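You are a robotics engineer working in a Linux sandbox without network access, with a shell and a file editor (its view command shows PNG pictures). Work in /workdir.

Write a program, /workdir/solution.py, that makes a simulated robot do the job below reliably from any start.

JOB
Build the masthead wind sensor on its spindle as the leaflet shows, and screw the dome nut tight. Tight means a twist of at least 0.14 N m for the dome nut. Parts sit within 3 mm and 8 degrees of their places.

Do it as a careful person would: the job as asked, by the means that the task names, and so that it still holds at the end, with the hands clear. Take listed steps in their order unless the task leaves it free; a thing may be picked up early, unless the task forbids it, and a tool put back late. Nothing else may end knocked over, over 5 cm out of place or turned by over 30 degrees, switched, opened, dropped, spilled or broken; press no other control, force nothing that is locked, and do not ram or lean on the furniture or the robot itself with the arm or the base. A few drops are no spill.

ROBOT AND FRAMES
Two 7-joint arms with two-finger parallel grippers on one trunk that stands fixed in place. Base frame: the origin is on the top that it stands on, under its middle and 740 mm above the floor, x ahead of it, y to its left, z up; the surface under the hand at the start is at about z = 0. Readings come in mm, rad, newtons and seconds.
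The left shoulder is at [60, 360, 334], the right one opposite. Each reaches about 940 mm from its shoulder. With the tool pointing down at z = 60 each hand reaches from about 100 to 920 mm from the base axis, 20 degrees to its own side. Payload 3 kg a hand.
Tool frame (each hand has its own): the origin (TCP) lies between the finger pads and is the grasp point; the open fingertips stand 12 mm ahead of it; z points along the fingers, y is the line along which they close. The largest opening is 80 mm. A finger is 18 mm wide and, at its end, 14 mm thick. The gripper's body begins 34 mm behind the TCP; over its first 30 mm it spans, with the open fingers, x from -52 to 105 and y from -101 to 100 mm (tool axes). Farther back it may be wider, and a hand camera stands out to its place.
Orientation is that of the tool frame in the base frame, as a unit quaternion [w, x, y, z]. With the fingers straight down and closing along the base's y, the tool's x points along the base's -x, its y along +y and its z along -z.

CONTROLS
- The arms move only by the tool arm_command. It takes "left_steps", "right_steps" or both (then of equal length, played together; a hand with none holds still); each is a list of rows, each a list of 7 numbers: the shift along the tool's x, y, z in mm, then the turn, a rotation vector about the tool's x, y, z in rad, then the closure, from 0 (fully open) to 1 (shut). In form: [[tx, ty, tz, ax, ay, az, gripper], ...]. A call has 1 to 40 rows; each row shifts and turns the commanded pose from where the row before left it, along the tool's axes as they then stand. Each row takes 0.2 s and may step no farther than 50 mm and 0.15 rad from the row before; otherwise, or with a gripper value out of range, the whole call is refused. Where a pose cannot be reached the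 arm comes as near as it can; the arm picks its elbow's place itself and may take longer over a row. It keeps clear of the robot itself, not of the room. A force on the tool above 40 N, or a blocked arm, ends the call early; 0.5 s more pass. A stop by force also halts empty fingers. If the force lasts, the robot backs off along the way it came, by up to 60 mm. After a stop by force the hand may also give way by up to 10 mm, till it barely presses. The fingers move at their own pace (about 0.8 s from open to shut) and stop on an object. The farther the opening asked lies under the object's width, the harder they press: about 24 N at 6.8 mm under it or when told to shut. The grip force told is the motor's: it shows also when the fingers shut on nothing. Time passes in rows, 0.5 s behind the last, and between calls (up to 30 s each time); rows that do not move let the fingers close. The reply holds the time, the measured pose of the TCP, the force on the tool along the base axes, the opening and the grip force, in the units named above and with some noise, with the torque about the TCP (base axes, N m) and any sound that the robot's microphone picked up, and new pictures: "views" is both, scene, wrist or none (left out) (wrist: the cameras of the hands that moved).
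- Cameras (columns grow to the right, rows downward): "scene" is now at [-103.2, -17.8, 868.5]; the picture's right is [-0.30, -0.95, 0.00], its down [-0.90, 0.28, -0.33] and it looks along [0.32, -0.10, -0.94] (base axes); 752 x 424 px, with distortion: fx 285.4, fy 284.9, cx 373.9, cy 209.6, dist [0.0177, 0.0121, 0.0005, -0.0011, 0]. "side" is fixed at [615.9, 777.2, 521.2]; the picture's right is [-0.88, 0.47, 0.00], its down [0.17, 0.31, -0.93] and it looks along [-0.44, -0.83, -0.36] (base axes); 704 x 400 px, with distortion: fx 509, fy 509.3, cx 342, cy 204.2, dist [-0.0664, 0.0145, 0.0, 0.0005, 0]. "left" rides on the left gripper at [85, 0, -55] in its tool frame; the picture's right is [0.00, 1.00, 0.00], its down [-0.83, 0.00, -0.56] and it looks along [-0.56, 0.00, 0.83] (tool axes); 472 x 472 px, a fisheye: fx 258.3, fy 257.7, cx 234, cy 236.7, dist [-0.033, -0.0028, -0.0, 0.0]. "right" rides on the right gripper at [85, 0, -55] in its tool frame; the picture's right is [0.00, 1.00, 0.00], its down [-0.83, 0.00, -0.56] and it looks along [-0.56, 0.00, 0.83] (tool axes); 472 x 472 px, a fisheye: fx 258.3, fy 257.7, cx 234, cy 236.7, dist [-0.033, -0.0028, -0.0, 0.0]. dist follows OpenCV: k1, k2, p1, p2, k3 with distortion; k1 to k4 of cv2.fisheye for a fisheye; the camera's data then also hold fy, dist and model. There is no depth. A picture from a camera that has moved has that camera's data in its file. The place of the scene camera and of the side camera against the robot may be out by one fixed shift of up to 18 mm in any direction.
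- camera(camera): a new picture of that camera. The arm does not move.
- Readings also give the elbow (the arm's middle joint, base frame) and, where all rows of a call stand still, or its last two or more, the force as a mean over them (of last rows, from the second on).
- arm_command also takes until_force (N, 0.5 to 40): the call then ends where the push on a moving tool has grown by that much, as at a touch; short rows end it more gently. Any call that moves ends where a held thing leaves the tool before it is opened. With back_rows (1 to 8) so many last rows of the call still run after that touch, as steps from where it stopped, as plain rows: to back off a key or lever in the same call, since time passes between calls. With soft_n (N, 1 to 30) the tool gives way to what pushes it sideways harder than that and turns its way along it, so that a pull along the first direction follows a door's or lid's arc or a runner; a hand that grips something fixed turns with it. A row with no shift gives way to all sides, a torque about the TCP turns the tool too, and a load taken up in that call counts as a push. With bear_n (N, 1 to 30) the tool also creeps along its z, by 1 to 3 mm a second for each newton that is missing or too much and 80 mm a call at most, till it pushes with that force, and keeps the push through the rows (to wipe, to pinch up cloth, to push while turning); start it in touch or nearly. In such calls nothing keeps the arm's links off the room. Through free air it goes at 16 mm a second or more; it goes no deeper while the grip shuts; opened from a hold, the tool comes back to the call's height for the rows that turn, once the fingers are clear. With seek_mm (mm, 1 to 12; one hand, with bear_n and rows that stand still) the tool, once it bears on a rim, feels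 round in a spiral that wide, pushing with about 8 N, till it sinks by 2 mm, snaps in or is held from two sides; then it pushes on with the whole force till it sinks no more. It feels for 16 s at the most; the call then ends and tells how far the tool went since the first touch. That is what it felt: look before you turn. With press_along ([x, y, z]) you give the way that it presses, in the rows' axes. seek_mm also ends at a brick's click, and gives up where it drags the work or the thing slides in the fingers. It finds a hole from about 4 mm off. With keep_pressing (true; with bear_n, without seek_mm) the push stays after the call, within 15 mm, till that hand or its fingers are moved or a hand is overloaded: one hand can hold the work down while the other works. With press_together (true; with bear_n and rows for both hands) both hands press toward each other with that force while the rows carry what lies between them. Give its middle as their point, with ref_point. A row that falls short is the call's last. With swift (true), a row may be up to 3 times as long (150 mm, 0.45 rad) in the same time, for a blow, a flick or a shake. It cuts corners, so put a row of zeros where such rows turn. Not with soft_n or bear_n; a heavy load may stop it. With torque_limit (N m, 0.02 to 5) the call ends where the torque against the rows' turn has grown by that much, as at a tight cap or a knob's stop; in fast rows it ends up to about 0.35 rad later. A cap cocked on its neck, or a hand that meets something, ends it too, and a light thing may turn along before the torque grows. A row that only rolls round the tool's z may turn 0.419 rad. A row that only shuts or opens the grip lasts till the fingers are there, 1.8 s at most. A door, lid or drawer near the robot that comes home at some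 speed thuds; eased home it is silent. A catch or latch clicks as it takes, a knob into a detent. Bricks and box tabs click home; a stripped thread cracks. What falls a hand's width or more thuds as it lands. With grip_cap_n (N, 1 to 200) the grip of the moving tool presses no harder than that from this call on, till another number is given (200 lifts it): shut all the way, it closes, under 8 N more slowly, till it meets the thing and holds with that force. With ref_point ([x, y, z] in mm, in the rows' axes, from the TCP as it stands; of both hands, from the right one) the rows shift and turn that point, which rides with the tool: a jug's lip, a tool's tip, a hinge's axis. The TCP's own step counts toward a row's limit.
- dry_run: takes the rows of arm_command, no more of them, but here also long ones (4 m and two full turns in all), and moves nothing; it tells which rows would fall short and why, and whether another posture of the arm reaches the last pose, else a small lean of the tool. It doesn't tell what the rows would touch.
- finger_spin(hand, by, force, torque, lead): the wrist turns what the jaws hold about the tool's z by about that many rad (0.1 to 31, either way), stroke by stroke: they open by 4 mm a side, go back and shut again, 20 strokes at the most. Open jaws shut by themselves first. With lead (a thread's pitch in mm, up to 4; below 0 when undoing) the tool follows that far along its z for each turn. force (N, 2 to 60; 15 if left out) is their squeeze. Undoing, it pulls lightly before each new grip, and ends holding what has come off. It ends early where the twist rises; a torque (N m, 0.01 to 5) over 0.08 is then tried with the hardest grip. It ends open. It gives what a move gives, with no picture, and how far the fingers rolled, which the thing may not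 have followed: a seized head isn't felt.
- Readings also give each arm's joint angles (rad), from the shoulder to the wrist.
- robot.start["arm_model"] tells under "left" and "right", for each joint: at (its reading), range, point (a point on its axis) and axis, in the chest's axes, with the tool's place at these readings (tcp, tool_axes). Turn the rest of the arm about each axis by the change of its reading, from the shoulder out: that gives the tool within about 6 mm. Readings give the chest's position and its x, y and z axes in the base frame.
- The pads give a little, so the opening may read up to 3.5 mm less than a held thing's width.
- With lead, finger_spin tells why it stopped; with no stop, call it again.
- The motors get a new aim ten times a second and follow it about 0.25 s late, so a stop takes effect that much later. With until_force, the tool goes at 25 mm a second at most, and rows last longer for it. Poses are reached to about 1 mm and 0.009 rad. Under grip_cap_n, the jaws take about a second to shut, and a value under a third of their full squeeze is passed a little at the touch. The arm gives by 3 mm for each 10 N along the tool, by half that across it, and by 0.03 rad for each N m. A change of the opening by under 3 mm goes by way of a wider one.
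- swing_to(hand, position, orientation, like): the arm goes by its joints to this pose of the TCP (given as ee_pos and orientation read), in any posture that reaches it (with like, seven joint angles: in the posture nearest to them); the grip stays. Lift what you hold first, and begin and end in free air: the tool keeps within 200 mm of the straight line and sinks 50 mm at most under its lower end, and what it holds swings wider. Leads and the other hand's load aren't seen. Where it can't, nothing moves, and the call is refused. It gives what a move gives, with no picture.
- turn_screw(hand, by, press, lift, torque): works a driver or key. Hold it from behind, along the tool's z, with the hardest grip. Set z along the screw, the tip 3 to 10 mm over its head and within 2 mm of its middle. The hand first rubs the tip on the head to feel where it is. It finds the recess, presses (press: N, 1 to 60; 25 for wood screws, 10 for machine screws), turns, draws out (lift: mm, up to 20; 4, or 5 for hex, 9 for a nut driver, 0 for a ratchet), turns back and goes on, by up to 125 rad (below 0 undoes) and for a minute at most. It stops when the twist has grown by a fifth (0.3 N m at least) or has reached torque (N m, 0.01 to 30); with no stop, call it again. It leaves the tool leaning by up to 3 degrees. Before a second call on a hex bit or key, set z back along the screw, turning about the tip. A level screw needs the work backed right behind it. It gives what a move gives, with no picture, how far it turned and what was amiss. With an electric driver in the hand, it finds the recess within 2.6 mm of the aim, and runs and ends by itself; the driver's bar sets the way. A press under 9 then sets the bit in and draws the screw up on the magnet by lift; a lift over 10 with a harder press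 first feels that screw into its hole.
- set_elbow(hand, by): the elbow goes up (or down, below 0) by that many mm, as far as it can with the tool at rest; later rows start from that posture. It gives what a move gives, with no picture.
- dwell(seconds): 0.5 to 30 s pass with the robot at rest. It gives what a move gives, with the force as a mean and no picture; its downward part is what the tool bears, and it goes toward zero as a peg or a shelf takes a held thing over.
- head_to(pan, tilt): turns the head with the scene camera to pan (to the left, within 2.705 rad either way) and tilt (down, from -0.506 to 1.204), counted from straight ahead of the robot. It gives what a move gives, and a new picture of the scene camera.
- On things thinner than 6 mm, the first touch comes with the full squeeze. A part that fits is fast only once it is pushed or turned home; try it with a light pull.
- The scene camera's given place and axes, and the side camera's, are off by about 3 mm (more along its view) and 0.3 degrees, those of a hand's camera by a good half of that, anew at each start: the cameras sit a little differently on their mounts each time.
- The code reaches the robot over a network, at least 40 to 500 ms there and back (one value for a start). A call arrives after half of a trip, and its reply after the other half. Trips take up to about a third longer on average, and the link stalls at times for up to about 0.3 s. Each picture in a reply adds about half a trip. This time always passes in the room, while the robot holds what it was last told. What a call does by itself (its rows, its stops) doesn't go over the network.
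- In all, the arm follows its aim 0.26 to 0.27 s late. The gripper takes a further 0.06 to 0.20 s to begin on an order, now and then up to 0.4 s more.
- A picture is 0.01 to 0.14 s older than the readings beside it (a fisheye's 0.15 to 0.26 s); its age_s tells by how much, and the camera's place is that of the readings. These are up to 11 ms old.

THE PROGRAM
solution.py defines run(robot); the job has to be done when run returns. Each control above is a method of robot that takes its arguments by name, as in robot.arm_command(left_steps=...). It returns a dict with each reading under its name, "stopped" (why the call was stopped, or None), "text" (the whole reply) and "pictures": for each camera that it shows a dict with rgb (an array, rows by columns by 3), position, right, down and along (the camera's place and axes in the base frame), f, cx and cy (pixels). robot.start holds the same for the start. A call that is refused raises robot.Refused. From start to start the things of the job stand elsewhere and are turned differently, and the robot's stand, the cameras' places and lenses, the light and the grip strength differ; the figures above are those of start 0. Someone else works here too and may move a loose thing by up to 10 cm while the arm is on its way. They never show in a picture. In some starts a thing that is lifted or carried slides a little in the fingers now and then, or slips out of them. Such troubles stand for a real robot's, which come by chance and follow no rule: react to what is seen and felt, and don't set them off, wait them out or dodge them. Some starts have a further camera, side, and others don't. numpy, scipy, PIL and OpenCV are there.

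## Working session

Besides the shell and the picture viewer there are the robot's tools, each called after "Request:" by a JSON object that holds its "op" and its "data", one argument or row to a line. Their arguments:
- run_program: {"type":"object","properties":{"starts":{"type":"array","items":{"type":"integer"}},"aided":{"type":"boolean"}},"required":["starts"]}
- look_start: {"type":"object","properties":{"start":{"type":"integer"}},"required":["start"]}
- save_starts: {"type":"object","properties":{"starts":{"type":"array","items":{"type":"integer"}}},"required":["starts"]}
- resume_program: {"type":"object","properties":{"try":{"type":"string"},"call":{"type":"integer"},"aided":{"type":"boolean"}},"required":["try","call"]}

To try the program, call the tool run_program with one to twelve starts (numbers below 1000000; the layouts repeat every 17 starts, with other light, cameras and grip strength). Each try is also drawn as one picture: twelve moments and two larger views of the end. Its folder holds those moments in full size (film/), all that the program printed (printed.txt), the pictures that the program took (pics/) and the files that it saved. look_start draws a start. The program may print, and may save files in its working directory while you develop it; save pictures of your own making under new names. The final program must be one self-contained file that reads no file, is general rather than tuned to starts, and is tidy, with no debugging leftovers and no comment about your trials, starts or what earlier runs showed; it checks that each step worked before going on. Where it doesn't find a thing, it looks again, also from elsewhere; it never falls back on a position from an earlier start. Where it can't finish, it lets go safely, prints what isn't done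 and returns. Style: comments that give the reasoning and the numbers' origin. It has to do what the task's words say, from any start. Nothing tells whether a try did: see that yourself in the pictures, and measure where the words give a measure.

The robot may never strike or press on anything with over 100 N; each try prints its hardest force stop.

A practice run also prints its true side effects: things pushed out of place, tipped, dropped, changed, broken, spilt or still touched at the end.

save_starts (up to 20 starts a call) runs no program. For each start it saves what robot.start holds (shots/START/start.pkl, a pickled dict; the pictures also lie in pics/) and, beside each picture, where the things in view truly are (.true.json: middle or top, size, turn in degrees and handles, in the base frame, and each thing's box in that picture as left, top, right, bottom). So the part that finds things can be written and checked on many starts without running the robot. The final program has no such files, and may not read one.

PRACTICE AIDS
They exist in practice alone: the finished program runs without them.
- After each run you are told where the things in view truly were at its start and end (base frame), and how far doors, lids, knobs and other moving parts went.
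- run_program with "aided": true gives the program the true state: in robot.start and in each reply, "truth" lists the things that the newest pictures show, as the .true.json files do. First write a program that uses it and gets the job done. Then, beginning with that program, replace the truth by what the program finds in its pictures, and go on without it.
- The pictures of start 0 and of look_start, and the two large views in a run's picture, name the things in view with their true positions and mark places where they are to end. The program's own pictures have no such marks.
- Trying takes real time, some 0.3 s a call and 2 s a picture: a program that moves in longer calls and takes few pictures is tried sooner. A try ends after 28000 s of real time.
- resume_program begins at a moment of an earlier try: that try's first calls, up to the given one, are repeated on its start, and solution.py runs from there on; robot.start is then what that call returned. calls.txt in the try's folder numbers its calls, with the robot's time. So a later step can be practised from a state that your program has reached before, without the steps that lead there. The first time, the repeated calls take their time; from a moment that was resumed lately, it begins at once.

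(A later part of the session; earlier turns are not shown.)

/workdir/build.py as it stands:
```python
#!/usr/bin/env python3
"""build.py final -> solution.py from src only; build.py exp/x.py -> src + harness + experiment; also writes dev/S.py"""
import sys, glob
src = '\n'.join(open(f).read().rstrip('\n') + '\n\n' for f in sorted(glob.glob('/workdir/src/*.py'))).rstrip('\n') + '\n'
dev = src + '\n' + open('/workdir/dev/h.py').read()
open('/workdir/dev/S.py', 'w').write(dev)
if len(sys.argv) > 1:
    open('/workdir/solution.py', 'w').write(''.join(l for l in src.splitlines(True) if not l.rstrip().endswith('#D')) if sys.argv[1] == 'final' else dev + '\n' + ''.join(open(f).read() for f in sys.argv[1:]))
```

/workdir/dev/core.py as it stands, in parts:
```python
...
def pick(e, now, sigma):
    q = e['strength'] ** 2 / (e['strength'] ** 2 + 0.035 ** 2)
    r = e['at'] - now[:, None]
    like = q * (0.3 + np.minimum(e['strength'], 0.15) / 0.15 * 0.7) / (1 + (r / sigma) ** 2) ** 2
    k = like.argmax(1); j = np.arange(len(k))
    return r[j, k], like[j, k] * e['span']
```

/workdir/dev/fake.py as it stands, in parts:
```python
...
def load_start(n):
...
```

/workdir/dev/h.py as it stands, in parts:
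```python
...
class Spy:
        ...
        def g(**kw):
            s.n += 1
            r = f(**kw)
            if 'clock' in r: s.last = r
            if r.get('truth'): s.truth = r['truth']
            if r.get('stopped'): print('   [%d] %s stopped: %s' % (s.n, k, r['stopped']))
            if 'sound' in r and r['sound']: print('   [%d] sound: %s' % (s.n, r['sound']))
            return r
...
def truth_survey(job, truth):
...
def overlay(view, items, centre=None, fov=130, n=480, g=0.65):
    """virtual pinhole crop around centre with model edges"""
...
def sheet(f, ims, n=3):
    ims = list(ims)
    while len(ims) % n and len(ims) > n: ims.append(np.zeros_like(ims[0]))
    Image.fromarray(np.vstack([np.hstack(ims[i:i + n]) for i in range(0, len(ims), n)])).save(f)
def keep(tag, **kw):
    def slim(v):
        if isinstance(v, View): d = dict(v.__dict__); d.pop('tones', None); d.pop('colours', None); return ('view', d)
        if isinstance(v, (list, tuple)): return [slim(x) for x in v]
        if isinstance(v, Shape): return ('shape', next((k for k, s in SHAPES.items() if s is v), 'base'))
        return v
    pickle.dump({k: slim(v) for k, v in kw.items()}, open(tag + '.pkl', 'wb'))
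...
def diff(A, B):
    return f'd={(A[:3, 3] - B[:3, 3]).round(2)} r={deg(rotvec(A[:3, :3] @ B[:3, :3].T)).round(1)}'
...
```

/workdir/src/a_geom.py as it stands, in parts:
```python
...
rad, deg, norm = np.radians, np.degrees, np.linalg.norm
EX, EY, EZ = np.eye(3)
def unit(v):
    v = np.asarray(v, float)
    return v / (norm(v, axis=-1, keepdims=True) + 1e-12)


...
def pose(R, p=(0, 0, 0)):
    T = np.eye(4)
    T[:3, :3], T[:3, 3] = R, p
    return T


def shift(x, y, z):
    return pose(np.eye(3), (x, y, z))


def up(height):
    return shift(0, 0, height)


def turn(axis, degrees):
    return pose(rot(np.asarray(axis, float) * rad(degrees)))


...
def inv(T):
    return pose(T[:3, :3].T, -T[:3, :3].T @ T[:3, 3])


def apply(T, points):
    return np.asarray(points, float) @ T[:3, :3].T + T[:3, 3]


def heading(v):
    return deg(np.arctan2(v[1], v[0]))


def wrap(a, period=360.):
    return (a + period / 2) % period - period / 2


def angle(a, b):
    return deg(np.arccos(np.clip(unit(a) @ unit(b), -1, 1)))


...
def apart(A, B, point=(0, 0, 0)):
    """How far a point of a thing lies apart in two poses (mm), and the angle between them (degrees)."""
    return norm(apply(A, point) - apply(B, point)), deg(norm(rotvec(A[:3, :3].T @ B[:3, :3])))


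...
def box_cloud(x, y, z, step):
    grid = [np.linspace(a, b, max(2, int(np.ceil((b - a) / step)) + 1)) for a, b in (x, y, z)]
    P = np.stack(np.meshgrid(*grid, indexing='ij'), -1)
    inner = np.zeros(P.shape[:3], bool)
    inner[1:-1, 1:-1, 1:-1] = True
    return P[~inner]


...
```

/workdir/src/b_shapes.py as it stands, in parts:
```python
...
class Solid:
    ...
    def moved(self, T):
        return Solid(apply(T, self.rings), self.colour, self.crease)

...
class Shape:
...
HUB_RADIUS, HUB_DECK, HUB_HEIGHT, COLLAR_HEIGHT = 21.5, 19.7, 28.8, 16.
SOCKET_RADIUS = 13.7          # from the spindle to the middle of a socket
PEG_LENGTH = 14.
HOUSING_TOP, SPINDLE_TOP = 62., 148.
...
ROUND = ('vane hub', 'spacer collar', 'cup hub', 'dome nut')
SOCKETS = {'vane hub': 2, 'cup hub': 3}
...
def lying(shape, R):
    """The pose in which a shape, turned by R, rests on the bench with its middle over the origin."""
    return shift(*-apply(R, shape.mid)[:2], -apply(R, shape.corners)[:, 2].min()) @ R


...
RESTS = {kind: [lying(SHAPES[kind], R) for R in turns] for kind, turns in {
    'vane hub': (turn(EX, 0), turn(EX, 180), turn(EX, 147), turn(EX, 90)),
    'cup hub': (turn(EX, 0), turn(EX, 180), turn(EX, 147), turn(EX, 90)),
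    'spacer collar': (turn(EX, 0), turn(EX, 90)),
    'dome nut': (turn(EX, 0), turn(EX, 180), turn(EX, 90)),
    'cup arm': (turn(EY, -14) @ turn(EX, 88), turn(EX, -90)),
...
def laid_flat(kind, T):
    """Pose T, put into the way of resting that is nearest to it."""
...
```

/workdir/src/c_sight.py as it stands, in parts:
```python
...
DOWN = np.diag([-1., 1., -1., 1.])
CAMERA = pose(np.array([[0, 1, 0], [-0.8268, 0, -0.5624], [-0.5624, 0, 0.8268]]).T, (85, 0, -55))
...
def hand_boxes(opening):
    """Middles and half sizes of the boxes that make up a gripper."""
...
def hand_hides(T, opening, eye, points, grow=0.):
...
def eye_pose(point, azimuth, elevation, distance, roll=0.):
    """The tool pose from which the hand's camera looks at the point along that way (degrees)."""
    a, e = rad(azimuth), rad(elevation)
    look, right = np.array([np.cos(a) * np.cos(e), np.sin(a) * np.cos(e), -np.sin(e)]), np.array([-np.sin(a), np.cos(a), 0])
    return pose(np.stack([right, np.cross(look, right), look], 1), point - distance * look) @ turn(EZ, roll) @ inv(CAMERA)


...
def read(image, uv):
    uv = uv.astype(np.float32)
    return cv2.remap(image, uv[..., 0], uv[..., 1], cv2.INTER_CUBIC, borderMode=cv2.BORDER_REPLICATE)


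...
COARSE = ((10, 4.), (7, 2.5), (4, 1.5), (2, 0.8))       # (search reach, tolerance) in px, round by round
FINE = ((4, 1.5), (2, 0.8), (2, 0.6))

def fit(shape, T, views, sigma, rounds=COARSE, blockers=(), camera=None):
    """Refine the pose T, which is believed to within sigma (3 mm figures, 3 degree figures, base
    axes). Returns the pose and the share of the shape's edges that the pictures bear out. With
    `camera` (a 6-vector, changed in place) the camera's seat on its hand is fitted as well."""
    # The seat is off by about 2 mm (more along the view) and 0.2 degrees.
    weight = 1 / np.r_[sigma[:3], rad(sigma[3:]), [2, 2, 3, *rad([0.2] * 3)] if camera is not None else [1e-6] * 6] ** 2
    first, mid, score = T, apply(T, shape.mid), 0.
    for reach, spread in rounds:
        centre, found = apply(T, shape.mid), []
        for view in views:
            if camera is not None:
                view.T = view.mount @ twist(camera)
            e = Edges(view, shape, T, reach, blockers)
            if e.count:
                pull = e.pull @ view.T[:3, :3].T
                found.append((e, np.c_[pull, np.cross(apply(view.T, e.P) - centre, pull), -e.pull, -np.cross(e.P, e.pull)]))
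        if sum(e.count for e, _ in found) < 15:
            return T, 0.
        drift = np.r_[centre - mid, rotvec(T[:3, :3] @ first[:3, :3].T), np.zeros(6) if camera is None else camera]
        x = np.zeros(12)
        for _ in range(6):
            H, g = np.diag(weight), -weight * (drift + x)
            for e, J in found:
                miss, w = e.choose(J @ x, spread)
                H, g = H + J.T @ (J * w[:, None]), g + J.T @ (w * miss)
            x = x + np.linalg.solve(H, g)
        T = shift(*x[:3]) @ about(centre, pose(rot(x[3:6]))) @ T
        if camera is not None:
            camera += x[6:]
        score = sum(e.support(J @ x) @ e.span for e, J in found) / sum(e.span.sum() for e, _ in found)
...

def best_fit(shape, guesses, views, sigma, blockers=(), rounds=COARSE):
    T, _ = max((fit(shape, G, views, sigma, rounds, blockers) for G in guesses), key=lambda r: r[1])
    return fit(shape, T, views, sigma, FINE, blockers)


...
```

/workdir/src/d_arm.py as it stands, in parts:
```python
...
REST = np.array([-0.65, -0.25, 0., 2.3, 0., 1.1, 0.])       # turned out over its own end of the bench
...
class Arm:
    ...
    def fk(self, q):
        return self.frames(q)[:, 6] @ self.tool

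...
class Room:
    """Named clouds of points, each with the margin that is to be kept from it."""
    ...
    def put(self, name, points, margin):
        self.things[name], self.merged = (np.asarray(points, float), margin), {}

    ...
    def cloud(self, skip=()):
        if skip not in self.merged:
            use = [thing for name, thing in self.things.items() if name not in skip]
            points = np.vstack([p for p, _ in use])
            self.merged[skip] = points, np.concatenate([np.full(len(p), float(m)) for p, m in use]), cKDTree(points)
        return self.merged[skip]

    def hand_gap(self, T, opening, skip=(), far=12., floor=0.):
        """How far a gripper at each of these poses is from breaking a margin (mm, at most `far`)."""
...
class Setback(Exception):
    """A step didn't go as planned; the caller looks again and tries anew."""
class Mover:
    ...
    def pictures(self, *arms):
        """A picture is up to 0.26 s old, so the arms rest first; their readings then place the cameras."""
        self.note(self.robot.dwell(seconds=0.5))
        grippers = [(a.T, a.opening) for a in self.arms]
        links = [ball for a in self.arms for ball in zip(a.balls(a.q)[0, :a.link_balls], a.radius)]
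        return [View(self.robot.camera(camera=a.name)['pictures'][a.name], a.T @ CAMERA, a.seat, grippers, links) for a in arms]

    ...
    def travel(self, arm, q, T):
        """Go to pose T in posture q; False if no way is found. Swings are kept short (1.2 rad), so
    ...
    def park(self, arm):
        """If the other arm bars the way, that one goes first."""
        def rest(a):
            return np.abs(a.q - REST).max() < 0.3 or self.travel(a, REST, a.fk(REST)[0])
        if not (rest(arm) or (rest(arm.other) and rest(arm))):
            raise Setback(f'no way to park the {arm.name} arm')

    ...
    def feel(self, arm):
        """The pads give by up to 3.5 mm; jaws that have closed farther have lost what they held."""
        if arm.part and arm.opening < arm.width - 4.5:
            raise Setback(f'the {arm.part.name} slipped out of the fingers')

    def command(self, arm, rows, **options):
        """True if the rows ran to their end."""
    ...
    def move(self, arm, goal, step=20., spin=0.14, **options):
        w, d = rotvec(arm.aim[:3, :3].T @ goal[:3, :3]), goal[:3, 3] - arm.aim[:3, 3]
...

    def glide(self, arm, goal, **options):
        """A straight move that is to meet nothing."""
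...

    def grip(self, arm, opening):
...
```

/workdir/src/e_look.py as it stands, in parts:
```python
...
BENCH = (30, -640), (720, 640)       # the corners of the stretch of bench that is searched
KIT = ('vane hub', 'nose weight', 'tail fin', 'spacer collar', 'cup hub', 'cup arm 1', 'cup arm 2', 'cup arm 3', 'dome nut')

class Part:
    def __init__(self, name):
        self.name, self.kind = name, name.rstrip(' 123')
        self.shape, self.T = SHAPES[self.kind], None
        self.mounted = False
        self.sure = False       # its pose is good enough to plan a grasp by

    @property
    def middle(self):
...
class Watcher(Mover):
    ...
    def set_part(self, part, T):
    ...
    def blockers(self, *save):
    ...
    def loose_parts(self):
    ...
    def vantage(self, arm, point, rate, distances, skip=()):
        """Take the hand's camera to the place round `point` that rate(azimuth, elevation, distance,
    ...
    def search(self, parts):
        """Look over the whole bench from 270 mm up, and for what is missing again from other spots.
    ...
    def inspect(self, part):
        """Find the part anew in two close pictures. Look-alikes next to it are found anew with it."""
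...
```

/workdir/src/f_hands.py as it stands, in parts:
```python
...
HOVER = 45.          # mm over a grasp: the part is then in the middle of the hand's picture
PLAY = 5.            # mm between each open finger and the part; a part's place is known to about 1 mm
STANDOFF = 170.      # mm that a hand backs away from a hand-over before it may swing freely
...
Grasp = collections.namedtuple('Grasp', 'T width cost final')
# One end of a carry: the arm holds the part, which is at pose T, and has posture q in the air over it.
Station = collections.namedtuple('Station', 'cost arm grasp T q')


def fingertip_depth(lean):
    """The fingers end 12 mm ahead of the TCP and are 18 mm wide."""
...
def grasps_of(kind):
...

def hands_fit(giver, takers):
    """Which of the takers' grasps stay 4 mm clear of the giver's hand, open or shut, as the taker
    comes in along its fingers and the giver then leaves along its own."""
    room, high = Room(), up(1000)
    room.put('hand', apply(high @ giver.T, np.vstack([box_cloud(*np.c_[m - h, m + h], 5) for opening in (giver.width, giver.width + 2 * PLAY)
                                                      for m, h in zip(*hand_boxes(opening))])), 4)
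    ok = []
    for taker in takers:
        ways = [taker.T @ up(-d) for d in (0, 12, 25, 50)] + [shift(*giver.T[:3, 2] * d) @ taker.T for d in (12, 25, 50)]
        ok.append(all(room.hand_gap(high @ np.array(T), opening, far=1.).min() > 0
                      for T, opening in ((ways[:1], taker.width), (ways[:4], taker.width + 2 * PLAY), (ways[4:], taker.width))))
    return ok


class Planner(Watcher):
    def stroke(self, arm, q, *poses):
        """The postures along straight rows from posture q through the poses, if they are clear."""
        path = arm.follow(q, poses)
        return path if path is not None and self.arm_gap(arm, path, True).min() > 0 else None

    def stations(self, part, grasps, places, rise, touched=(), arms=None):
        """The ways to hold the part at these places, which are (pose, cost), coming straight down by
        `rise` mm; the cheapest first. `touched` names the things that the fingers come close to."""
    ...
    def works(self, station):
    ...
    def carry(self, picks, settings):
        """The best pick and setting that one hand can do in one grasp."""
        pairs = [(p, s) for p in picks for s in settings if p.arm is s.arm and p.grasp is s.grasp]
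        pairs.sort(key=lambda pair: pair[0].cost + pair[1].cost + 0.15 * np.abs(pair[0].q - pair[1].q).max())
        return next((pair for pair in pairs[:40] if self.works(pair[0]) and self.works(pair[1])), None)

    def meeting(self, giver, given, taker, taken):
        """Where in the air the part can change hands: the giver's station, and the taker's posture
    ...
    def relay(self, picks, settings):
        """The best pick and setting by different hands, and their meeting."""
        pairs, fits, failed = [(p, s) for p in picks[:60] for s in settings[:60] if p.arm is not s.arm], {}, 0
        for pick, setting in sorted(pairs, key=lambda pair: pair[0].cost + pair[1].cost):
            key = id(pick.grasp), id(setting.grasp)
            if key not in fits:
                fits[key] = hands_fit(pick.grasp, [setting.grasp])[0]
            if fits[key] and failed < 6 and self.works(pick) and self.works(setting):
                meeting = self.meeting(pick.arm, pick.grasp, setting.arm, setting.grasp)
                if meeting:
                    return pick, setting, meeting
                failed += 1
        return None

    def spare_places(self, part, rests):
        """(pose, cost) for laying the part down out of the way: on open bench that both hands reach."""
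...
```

```bash
cd /workdir && python3 - <<'E'
import re
p='src/c_sight.py'; s=open(p).read()
s=s.replace('''def fit(shape, T, views, sigma, rounds=COARSE, blockers=(), camera=None):
    """Refine the pose T, which is believed to within sigma (3 mm figures, 3 degree figures, base
    axes). Returns the pose and the share of the shape's edges that the pictures bear out. With
    `camera` (a 6-vector, changed in place) the camera's seat on its hand is fitted as well."""
    # The seat is off by about 2 mm (more along the view) and 0.2 degrees.
    weight = 1 / np.r_[sigma[:3], rad(sigma[3:]), [2, 2, 3, *rad([0.2] * 3)] if camera is not None else [1e-6] * 6] ** 2
''','''def fit(shape, T, views, sigma, rounds=COARSE, blockers=(), camera=None, axes=np.eye(3)):
    """Refine the pose T, which is believed to within sigma (mm along the three axes, degrees round
    them). Returns the pose and the share of the shape's edges that the pictures bear out. With
    `camera` (a 6-vector, changed in place) the camera's seat on its hand is fitted as well."""
    # The seat is off by about 2 mm (more along the view) and 0.2 degrees.
    weight = np.diag(1 / np.r_[sigma[:3], rad(sigma[3:]), [2, 2, 3, *rad([0.2] * 3)] if camera is not None else [1e-6] * 6] ** 2)
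    for block_ in (np.s_[:3, :3], np.s_[3:6, 3:6]):
        weight[block_] = axes @ weight[block_] @ axes.T
'''.replace('block_','corner'))
s=s.replace("H, g = np.diag(weight), -weight * (drift + x)","H, g = weight, -weight @ (drift + x)")
s=s.replace('''def best_fit(shape, guesses, views, sigma, blockers=(), rounds=COARSE):
    T, _ = max((fit(shape, G, views, sigma, rounds, blockers) for G in guesses), key=lambda r: r[1])
    return fit(shape, T, views, sigma, FINE, blockers)''','''def best_fit(shape, guesses, views, sigma, blockers=(), rounds=COARSE, axes=np.eye(3)):
    T, _ = max((fit(shape, G, views, sigma, rounds, blockers, axes=axes) for G in guesses), key=lambda r: r[1])
    return fit(shape, T, views, sigma, FINE, blockers, axes=axes)''')
open(p,'w').write(s)

p='src/d_arm.py'; s=open(p).read()
s=s.replace('''        if arm.part and arm.opening < arm.width - 4.5:
            raise Setback(f'the {arm.part.name} slipped out of the fingers')''','''        if arm.part and arm.opening < arm.width - 4.5:
            part, arm.part = arm.part, None
            part.T, part.sure = arm.T @ arm.held, False
            raise Setback(f'the {part.name} slipped out of the fingers')''')
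open(p,'w').write(s)

p='src/e_look.py'; s=open(p).read()
s=s.replace('''        self.mounted = False
''','''        self.mounted = False
        self.hub, self.socket, self.seated = None, None, None       # a mounted arm's hub, socket, and pose on that hub
''')
open(p,'w').write(s)

p='src/f_hands.py'; s=open(p).read()
s=s.replace('''Station = collections.namedtuple('Station', 'cost arm grasp T q')
''','''Station = collections.namedtuple('Station', 'cost arm grasp T q')
# Where the two stations are of different arms, the part changes hands at the meeting.
Plan = collections.namedtuple('Plan', 'pick setting meeting')
''')
s=s.replace('''        return next((pair for pair in pairs[:40] if self.works(pair[0]) and self.works(pair[1])), None)''','''        return next((Plan(*pair, None) for pair in pairs[:40] if self.works(pair[0]) and self.works(pair[1])), None)''')
s=s.replace("return pick, setting, meeting","return Plan(pick, setting, meeting)")
open(p,'w').write(s)
E
cat > src/g_carry.py <<'E'
# ---------------------------------------------------------------------------------------------
# Taking parts up, passing them from hand to hand, and laying them down
# ---------------------------------------------------------------------------------------------
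SEEN = 0.4          # the edge score of a thing in a close picture: 0.55 and more if it is there, under 0.3 if not


class Handler(Planner):
    def reach(self, arm, q, T):
        if not self.travel(arm, q, T):
            raise Setback(f'no free way for the {arm.name} arm')

    def back_out(self, arm):
        self.glide(arm, arm.exit, step=15)
        arm.exit = None

    def shut_on(self, arm, part, T, width):
        """Close the fingers on the part, which is at pose T, and check that they have it."""
        self.grip(arm, 0)
        print('shut', arm.name, part.name, arm.opening, width)  #D
        if not width - 3.5 < arm.opening < width + 2:
            self.grip(arm, width + 2 * PLAY)
            raise Setback(f'the fingers did not close on the {part.name} as planned')
        arm.part, arm.held, arm.width = part, inv(arm.T) @ T, arm.opening
        self.set_part(part, None)

    def let_go(self, arm):
        part, arm.part = arm.part, None
        self.set_part(part, arm.T @ arm.held)
        self.grip(arm, arm.width + 2 * PLAY)

    def measure_held(self, arm, views):
        """Fit the held part anew; returns by how much it was off (mm, degrees). The pads keep it
        in the middle, but it can slide along them and pivot between them."""
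        shape, T, sigma, axes = arm.part.shape, arm.T @ arm.held, (3, 1.5, 3, 3, 8, 3), arm.T[:3, :3]
        found, score = fit(shape, T, views, sigma, COARSE + FINE, self.blockers(), axes=axes)
        if score < 0.6 or apart(T, found, shape.mid)[0] > 2:
            slid = [arm.T @ shift(x, 0, z) @ turn(EY, a) @ arm.held for a in (0, 15, -15, 35, -35) for x, z in ((0, 0), (6, 0), (-6, 0), (0, 6))]
            found, score = best_fit(shape, [found] + slid, views, sigma, self.blockers(), axes=axes)
        print('held', arm.part.name, len(views), diff(inv(arm.T) @ found, arm.held), round(score, 2)); snap(self, 'held', views, [(shape, found)])  #D
        if score < SEEN:
            raise Setback(f'the {arm.part.name} is not seen in the hand')
        arm.held = inv(arm.T) @ found
        return apart(T, found, shape.mid)

    def take(self, part, pick):
        arm, grasp = pick.arm, pick.grasp
        self.park(arm.other)
        self.grip(arm, grasp.width + 2 * PLAY)
        self.reach(arm, pick.q, up(HOVER) @ pick.T @ grasp.T)
        # The part may have been moved since it was last seen; and only from here is it seen exactly.
        part.sure, views = False, self.pictures(arm)
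        T, score = fit(part.shape, part.T, views, (4, 4, 0.5, 2, 2, 6), COARSE + FINE, self.blockers(part))
        print('hover', part.name, arm.name, diff(T, part.T), round(score, 2)); snap(self, 'hover', views, [(part.shape, T)])  #D
        if score < SEEN + 0.05 or apart(T, part.T, part.shape.mid)[0] > 5:
            raise Setback(f'the {part.name} is not where it was')
        self.set_part(part, T)
        # The fit mustn't take the fingertips into the bench.
        goal = up(max(0, (pick.T @ grasp.T)[2, 3] - (T @ grasp.T)[2, 3])) @ T @ grasp.T
        arm.exit = up(HOVER) @ goal
        self.glide(arm, up(30) @ goal)
        if not self.move(arm, goal, step=5, until_force=6) and apart(arm.T, goal)[0] > 2.5:
            raise Setback(f'the fingers met something on their way to the {part.name}')
        self.shut_on(arm, part, T, grasp.width)
        self.back_out(arm)
        self.measure_held(arm, self.pictures(arm))

    def hand_over(self, part, station, standoff, grasp):
        giver, taker = station.arm, station.arm.other
        self.reach(giver, station.q, station.T @ station.grasp.T)
        self.grip(taker, grasp.width + 2 * PLAY)
        self.room.put(part.name, apply(giver.T @ giver.held, part.shape.cloud), 10)
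        self.reach(taker, standoff, station.T @ grasp.T @ up(-STANDOFF))
        taker.exit = taker.aim
        for back in (50, 25):
            self.glide(taker, giver.T @ giver.held @ grasp.T @ up(-back))
            self.measure_held(giver, self.pictures(giver, taker))
            if not hands_fit(station.grasp._replace(T=inv(giver.held)), [grasp], 1.)[0]:
                raise Setback(f'the {part.name} sits too badly in the fingers to be passed on')
        if not self.move(taker, giver.T @ giver.held @ grasp.T, step=5, until_force=4):
            raise Setback('the hands met on their way to each other')
        self.feel(giver)
        self.shut_on(taker, part, giver.T @ giver.held, grasp.width)
        giver.part, giver.exit, taker.exit = None, giver.aim @ up(-STANDOFF), None
        self.grip(giver, giver.width + 2 * PLAY)
        self.back_out(giver)
        self.measure_held(taker, self.pictures(taker, giver))

    def fetch(self, part, plan):
        """Bring the part into the hand and the grasp in which it is to be set down."""
        self.take(part, plan.pick)
        if plan.meeting:
            self.hand_over(part, *plan.meeting, plan.setting.grasp)

    def set_down(self, setting):
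        arm, part = setting.arm, setting.arm.part
        self.park(arm.other)
        self.reach(arm, setting.q, up(HOVER) @ setting.T @ setting.grasp.T)
        arm.exit = arm.aim
        lowest = apply(arm.aim @ arm.held, part.shape.corners)[:, 2].min()
        self.move(arm, up(-lowest - 2) @ arm.aim, step=5, until_force=3)
        self.let_go(arm)
        part.sure = False
        self.back_out(arm)

    def lay_down(self, arm):
        """Free the hand on open bench: in the way the part usually lies, or else as it hangs."""
        part, grasp = arm.part, Grasp(inv(arm.held), arm.width, 0., False)
        rests = [(rest, k / 2) for k, rest in enumerate(RESTS[part.kind]) if (part.kind, k) != ('tail fin', 0)]
        rests.append((lying(part.shape, pose((DOWN @ arm.held)[:3, :3])), 2))
        for height in (0, 4, 10):       # where it has slid, the fingertips may stand out beyond it
            settings = self.stations(part, [grasp], self.spare_places(part, [(up(height) @ T, c) for T, c in rests]), HOVER, arms=[arm])
            for setting in filter(self.works, settings[:10]):
                return self.set_down(setting)
        raise Setback(f'no place to lay the {part.name} down')

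    def locate(self, part):
        """Look for the part round where it was last known, and then over the whole bench."""
        if part.T is not None:
            self.set_part(part, laid_flat(part.kind, part.T) if part.middle[2] > 45 else part.T)
        if part.T is None or not self.inspect(part):
            self.search(self.loose_parts())
            if part.T is None or not self.inspect(part):
                raise Setback(f'the {part.name} is not to be found')
E
python3 - <<'E'
p='/workdir/src/f_hands.py'; s=open(p).read()
old=s[s.index('def hands_fit'):s.index('class Planner')]
new='''def hands_fit(giver, taker, margin=4.):
    """Whether the taker's hand stays clear of the giver's, open or shut, as it comes in along its
    fingers and the giver then leaves along its own."""
    room, high = Room(), up(1000)
    room.put('hand', apply(high @ giver.T, np.vstack([box_cloud(*np.c_[m - h, m + h], 5) for opening in (giver.width, giver.width + 2 * PLAY)
                                                      for m, h in zip(*hand_boxes(opening))])), margin)
    coming = [taker.T @ up(-d) for d in (0, 12, 25, 50)]
    leaving = [shift(*giver.T[:3, 2] * d) @ taker.T for d in (0, 12, 25, 50)]
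    return all(room.hand_gap(high @ np.array(T), opening, far=1.).min() > 0
               for T, opening in ((leaving, taker.width), (coming, taker.width + 2 * PLAY)))


'''
s=s.replace(old,new).replace("hands_fit(pick.grasp, [setting.grasp])[0]","hands_fit(pick.grasp, setting.grasp)")
open(p,'w').write(s)
p='/workdir/src/g_carry.py'; s=open(p).read()
s=s.replace("hands_fit(station.grasp._replace(T=inv(giver.held)), [grasp], 1.)[0]","hands_fit(station.grasp._replace(T=inv(giver.held)), grasp, 1.)")
open(p,'w').write(s)
E
cat > src/h_job.py <<'E'
# ---------------------------------------------------------------------------------------------
# The job. The leaflet's order is that of KIT. Seen from above it has the fin to the robot's left,
# the nose to its right, and one cup arm toward it.
# ---------------------------------------------------------------------------------------------
# Heights of the round parts' undersides. The nut first meets its thread 3 mm under the spindle's top.
SEATS = {'vane hub': HOUSING_TOP, 'spacer collar': HOUSING_TOP + HUB_HEIGHT,
         'cup hub': HOUSING_TOP + HUB_HEIGHT + COLLAR_HEIGHT, 'dome nut': SPINDLE_TOP - 3}
HUB_OF = {'nose weight': 'vane hub', 'tail fin': 'vane hub', 'cup arm': 'cup hub'}
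HEADINGS = {'vane hub': 90, 'cup hub': 180, 'nose weight': -90, 'tail fin': 90}


def socket_pose(hub, k):
    """The pose of an arm in socket k, on its hub. The peg bottoms with the bar 1 mm over the deck."""
    return turn(EZ, 360 * k / SOCKETS[hub.kind]) @ shift(SOCKET_RADIUS, 0, HUB_DECK + 1)


class Builder(Handler):
    # -- where things go ----------------------------------------------------------------------
    def seat_of(self, kind, yaw):
        return shift(*self.base[:2, 3], SEATS[kind]) @ turn(EZ, yaw)

    def arms_on(self, hub):
        return [p for p in self.parts.values() if p.mounted and p.hub is hub]

    def places_for(self, part):
        """The (pose, cost) in which the part may be mounted."""
        if part.kind in SOCKETS:
            return [(self.seat_of(part.kind, HEADINGS[part.kind] + a + off), abs(off) / 10)
                    for a in range(0, 360, 360 // SOCKETS[part.kind]) for off in (0, 20, -20)]
        if part.kind in ROUND:
            return [(self.seat_of(part.kind, a), 0) for a in range(0, 360, 40)]
        hub = self.parts[HUB_OF[part.kind]]
        free = [hub.T @ socket_pose(hub, k) for k in set(range(SOCKETS[hub.kind])) - {p.socket for p in self.arms_on(hub)}]
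        return [(T, abs(wrap(heading(T[:3, 0]) - HEADINGS[part.kind])) / 40 if part.kind in HEADINGS else 0) for T in free]

    def rise(self, part, place):
        """How far over its place the part is 25 mm clear of the spindle's top."""
        return SPINDLE_TOP + 25 - apply(place, part.shape.corners)[:, 2].min()

    def picks(self, part):
        return self.stations(part, grasps_of(part.kind), [(part.T, 0)], HOVER)

    def settings(self, part):
        places, finals = self.places_for(part), [g for g in grasps_of(part.kind) if g.final]
        return self.stations(part, finals, places, self.rise(part, places[0][0]), (HUB_OF.get(part.kind),))

    def plan(self, picks, settings):
        return self.carry(picks, settings) or self.relay(picks, settings)

    def plan_aside(self, part, picks):
        """A plan to move the part to open bench, lying in a way from which it can be mounted."""
        rests = [(rest, k) for k, rest in enumerate(RESTS[part.kind]) if (part.kind, k) != ('tail fin', 0)]
        grasps = list({id(p.grasp): p.grasp for p in picks}.values())[:12]
        return self.carry(picks, self.stations(part, grasps, self.spare_places(part, rests), HOVER)) if picks else None

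    def record(self, part, T):
        """Note the part as mounted at pose T."""
        part.mounted = True
        self.set_part(part, T)
        if part.kind in HUB_OF:
            hub = part.hub = self.parts[HUB_OF[part.kind]]
            part.seated = inv(hub.T) @ T
            part.socket = min(range(SOCKETS[hub.kind]), key=lambda k: apart(socket_pose(hub, k), part.seated)[0])

    # -- measuring on the spindle -------------------------------------------------------------
    def measure_rotors(self, views):
        """The hubs turn freely, at any touch. Each is fitted together with the arms that it carries."""
        held = [(a.part.shape, a.T @ a.held) for a in self.arms if a.part]
        for hub in (self.parts[kind] for kind in SOCKETS if self.parts[kind].mounted):
            arms, yaw, sigma = self.arms_on(hub), heading(hub.T[:3, 0]), (0.3, 0.3, 0.5, 0.3, 0.3, 5)
            shape = Shape(*hub.shape.solids, *[solid.moved(p.seated) for p in arms for solid in p.shape.solids])
            shape.mid, blockers = hub.shape.mid, self.blockers(hub, *arms) + held
            T, score = fit(shape, self.seat_of(hub.kind, yaw), views, sigma, COARSE + FINE, blockers)
            if score < 0.55 or not arms:
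                turns = np.arange(0, 360 if arms else 360 / SOCKETS[hub.kind], 10)
                turned, better = best_fit(shape, [self.seat_of(hub.kind, yaw + a) for a in turns], views, sigma, blockers, COARSE[1:])
                if better > score + 0.03:
                    T, score = turned, better
            print('rotor', hub.name, diff(T, hub.T), round(heading(T[:3, 0]), 1), round(score, 2))  #D
            if score > SEEN:
                self.set_part(hub, T)
                for p in arms:
                    self.set_part(p, T @ p.seated)

    def observe(self, worker, path, part, T):
        """Put the other hand's camera where it sees the part's foot, at pose T, past the working hand
        and at right angles to that hand's own camera. A bar is best seen from its side."""
        point, tool = T[:3, 3], T @ inv(worker.held)
        keys = apply(T, part.shape.cloud[norm(part.shape.cloud, axis=1) < 25][::4])
        own = (tool @ CAMERA)[:3, 3] - point

        def rate(a, e, d, r):
            eye = (eye_pose(point, a, e, d, r) @ CAMERA)[:3, 3]
            return (4 * hand_hides(tool, worker.opening, eye, keys, 2).mean() + 3 * (1 - np.sin(rad(angle(eye - point, own))))
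                    + d / 80 + abs(e - 25) / 40 + 2 * (part.kind in HUB_OF) * abs(unit(eye - point) @ T[:3, 0]))
        worker.claim = np.vstack([path[::max(1, len(path) // 3)], path[-1]])
        found = self.vantage(worker.other, point, rate, (160, 210, 270, 340), ('spindle',))
        worker.claim = None
        if not found:
            raise Setback('no place to watch from')

    def check_place(self, part, place, views):
        """Fit a part that has been let go in its place. Returns its pose if it is seen there."""
        T, score = best_fit(part.shape, [place, up(5) @ place], views, (1, 1, 3, 4, 4, 4), self.blockers(part))
        print('placed', part.name, diff(T, place), round(score, 2)); snap(self, 'placed', views, [(part.shape, T)])  #D
        return T if score > SEEN else None

    # -- mounting -----------------------------------------------------------------------------
    def insert(self, part, setting):
        """Line the held part up over its place in both hands' pictures, and lower it until it bears."""
        arm, place, rise = setting.arm, setting.T, self.rise(part, setting.T)
        hub = self.parts.get(HUB_OF.get(part.kind))
        # It is lined up 4 mm over its first contact: with the deck, or with the spindle's top.
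        gap = 4 + (PEG_LENGTH if hub else SPINDLE_TOP - place[2, 3])
        self.park(arm.other)
        self.reach(arm, setting.q, up(rise) @ place @ setting.grasp.T)
        path = self.stroke(arm, arm.q, place @ setting.grasp.T)
        if path is None:
            raise Setback(f'the {arm.name} arm cannot go down from this posture')
        self.observe(arm, path, part, up(gap) @ place)
        arm.exit = arm.aim

        def measure():
            nonlocal place
            views, before = self.pictures(arm, arm.other), place
            off = self.measure_held(arm, views)
            if hub:
                on_hub = inv(hub.T) @ place
                self.measure_rotors(views)
                place = min((hub.T @ turn(EZ, a) @ on_hub for a in range(0, 360, 360 // SOCKETS[hub.kind])), key=lambda T: apart(T, before)[0])
                if apart(place, setting.T)[1] > 20:
                    raise Setback(f'the {hub.name} has turned')
            return max(off[0] / 1.5, off[1] / 3, apart(place, before)[0] / 1.5)
        measure()
        for _ in range(4):
            for _ in range(3):
                arm.exit = up(rise) @ place @ inv(arm.held)
                self.glide(arm, up(gap) @ place @ inv(arm.held), step=12)
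                if measure() < 1:
                    break
            self.glide(arm, up(gap - 1) @ place @ inv(arm.held))
            # A bore rubs on the spindle with up to 5 N; over 5 N a bar begins to pivot in the fingers.
            self.move(arm, up(-3) @ place @ inv(arm.held), step=4, until_force=5 if hub or part.kind == 'dome nut' else 12)
            print('down', part.name, diff(arm.T @ arm.held, place), arm.force)  #D
            if (arm.T @ arm.held)[2, 3] - place[2, 3] < 2.5:
                return place
            self.glide(arm, up(gap + place[2, 3] - (arm.T @ arm.held)[2, 3]) @ arm.aim, step=12)
            measure()
        raise Setback(f'the {part.name} does not go into its place')

    def release(self, part, arm, place):
        self.let_go(arm)
        part.sure = False
        self.back_out(arm)
        views = self.pictures(arm, arm.other)
        self.measure_rotors(views)
        if part.kind in HUB_OF:
            place = min((T for T, _ in self.places_for(part)), key=lambda T: apart(T, place)[0])
        T = self.check_place(part, place, views)
        if T is None:
            raise Setback(f'the {part.name} has not stayed in its place')
        self.record(part, T)

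    def mount(self, part):
        if not part.sure:
            self.locate(part)
        picks = self.picks(part)
        plan = self.plan(picks, self.settings(part))
        if plan is None:
            raise Setback(f'no way to bring the {part.name} to its place')
        self.fetch(part, plan)
        place = self.insert(part, plan.setting)
        self.release(part, plan.setting.arm, place)
E
cat >> dev/h.py <<'E'
SNAPS = []
def snap(job, tag, views, items):
    if job.robot is None: return
    SNAPS.extend(overlay(v, items, None, 130, 320) for v in views)
    if os.environ.get('KEEP', '1') == '1': keep(f'v{job.robot.n:04d}_{tag}', vs=views, items=[[s, T] for s, T in items], parts={p.name: p.T for p in job.parts.values()}, base=job.base)
def flush(name):
    if SNAPS: sheet(name + '.png', SNAPS, 5); SNAPS.clear()
E
python3 build.py && cat > dev/t3.py <<'E'
"""offline: plan the whole sequence for each layout"""
import sys; sys.path.insert(0, '/workdir/dev')
from fake import *
class R:
    def __init__(s, st): s.start = st
def desc(g, T):
    G = T @ g.T; return f'z={G[:3, 2].round(1)}'
for n in map(int, sys.argv[1:]):
    st = load_start(n); job = Builder(R(st)); truth_survey(job, st['truth'])
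    for a in job.arms: a.q = REST.copy(); a.T = a.aim = a.fk(REST)[0]
    print('layout', n, job.base[:2, 3])
    for name in KIT:
        part = job.parts[name]; t0 = time.process_time()
        if part.T is None: print('  missing', name); continue
        picks = job.picks(part); t1 = time.process_time(); sets = job.settings(part); t2 = time.process_time()
        plan = job.plan(picks, sets); t3 = time.process_time()
        txt = 'NO PLAN' if plan is None else f'{plan.pick.arm.name[0]}{plan.pick.cost:.1f} {plan.setting.arm.name[0]}{plan.setting.cost:.1f}' + (f' meet {plan.meeting[0].T[:3, 3].round()} {plan.meeting[0].cost:.1f}' if plan.meeting else '')
        if plan is None or plan.pick.cost > 2.5 or plan.setting.cost > 2.5 or len(sys.argv) < 4 or (plan.meeting and part.kind != 'cup arm'):
            print(f'  {name:14s} at {part.middle[:2].round()} picks {len(picks)} sets {len(sets)} {txt}  t {t1 - t0:.1f} {t2 - t1:.1f} {t3 - t2:.1f}', flush=True)
        job.record(part, plan.setting.T if plan else job.places_for(part)[0][0])
E
python3 dev/t3.py 3 0
```

```text
layout 3 [320.  80.]
  vane hub       at [312. 202.] picks 105 sets 762 l1.5 l0.9  t 2.8 3.6 0.0
  nose weight    at [393. 231.] picks 33 sets 12 l0.8 l1.4  t 0.6 0.3 0.0
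  tail fin       at [318. 372.] picks 2 sets 5 r4.2 r1.0  t 0.2 0.1 0.0
  spacer collar  at [321. 304.] picks 59 sets 873 l0.6 l0.9  t 1.9 4.3 0.0
  cup hub        at [272. -36.] picks 111 sets 1791 r0.7 r1.0  t 2.3 8.3 0.1
  cup arm 1      at [208. 122.] picks 18 sets 36 r2.3 l0.6 meet [462.  37. 172.] 2.3  t 0.7 0.6 2.4
  cup arm 2      at [  72. -133.] picks 12 sets 24 l1.0 r0.9 meet [382.  91. 170.] 2.2  t 0.6 0.3 1.7
  cup arm 3      at [445.  12.] picks 50 sets 12 l0.9 r0.5 meet [ 410. -202.  158.] 1.6  t 1.2 0.2 1.7
  dome nut       at [351. -52.] picks 100 sets 648 r0.3 r0.5  t 1.9 3.6 0.0
layout 0 [220. -20.]
  vane hub       at [87. 25.] picks 0 sets 636 NO PLAN  t 0.5 2.8 0.0
  nose weight    at [278. 140.] picks 19 sets 10 l1.3 l1.2  t 0.5 0.3 0.0
  tail fin       at [218. 272.] picks 1 sets 6 NO PLAN  t 0.1 0.1 0.1
  spacer collar  at [ 91. 165.] picks 48 sets 828 NO PLAN  t 1.4 3.5 0.0
  cup hub        at [317. -32.] picks 0 sets 1701 NO PLAN  t 0.7 7.7 0.0
  cup arm 1      at [ 306. -355.] picks 32 sets 36 l2.6 r0.7 meet [334. -54. 280.] 3.6  t 0.9 0.5 1.5
  cup arm 2      at [ 302. -181.] picks 44 sets 24 l1.4 r1.6 meet [ 313. -167.  228.] 3.5  t 0.8 0.3 2.2
  cup arm 3      at [  82. -108.] picks 7 sets 12 l1.3 r1.4 meet [ 340. -138.  261.] 3.0  t 0.3 0.2 1.5
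  dome nut       at [ 165. -161.] picks 60 sets 648 l1.0 l0.7  t 2.2 2.9 0.0
```

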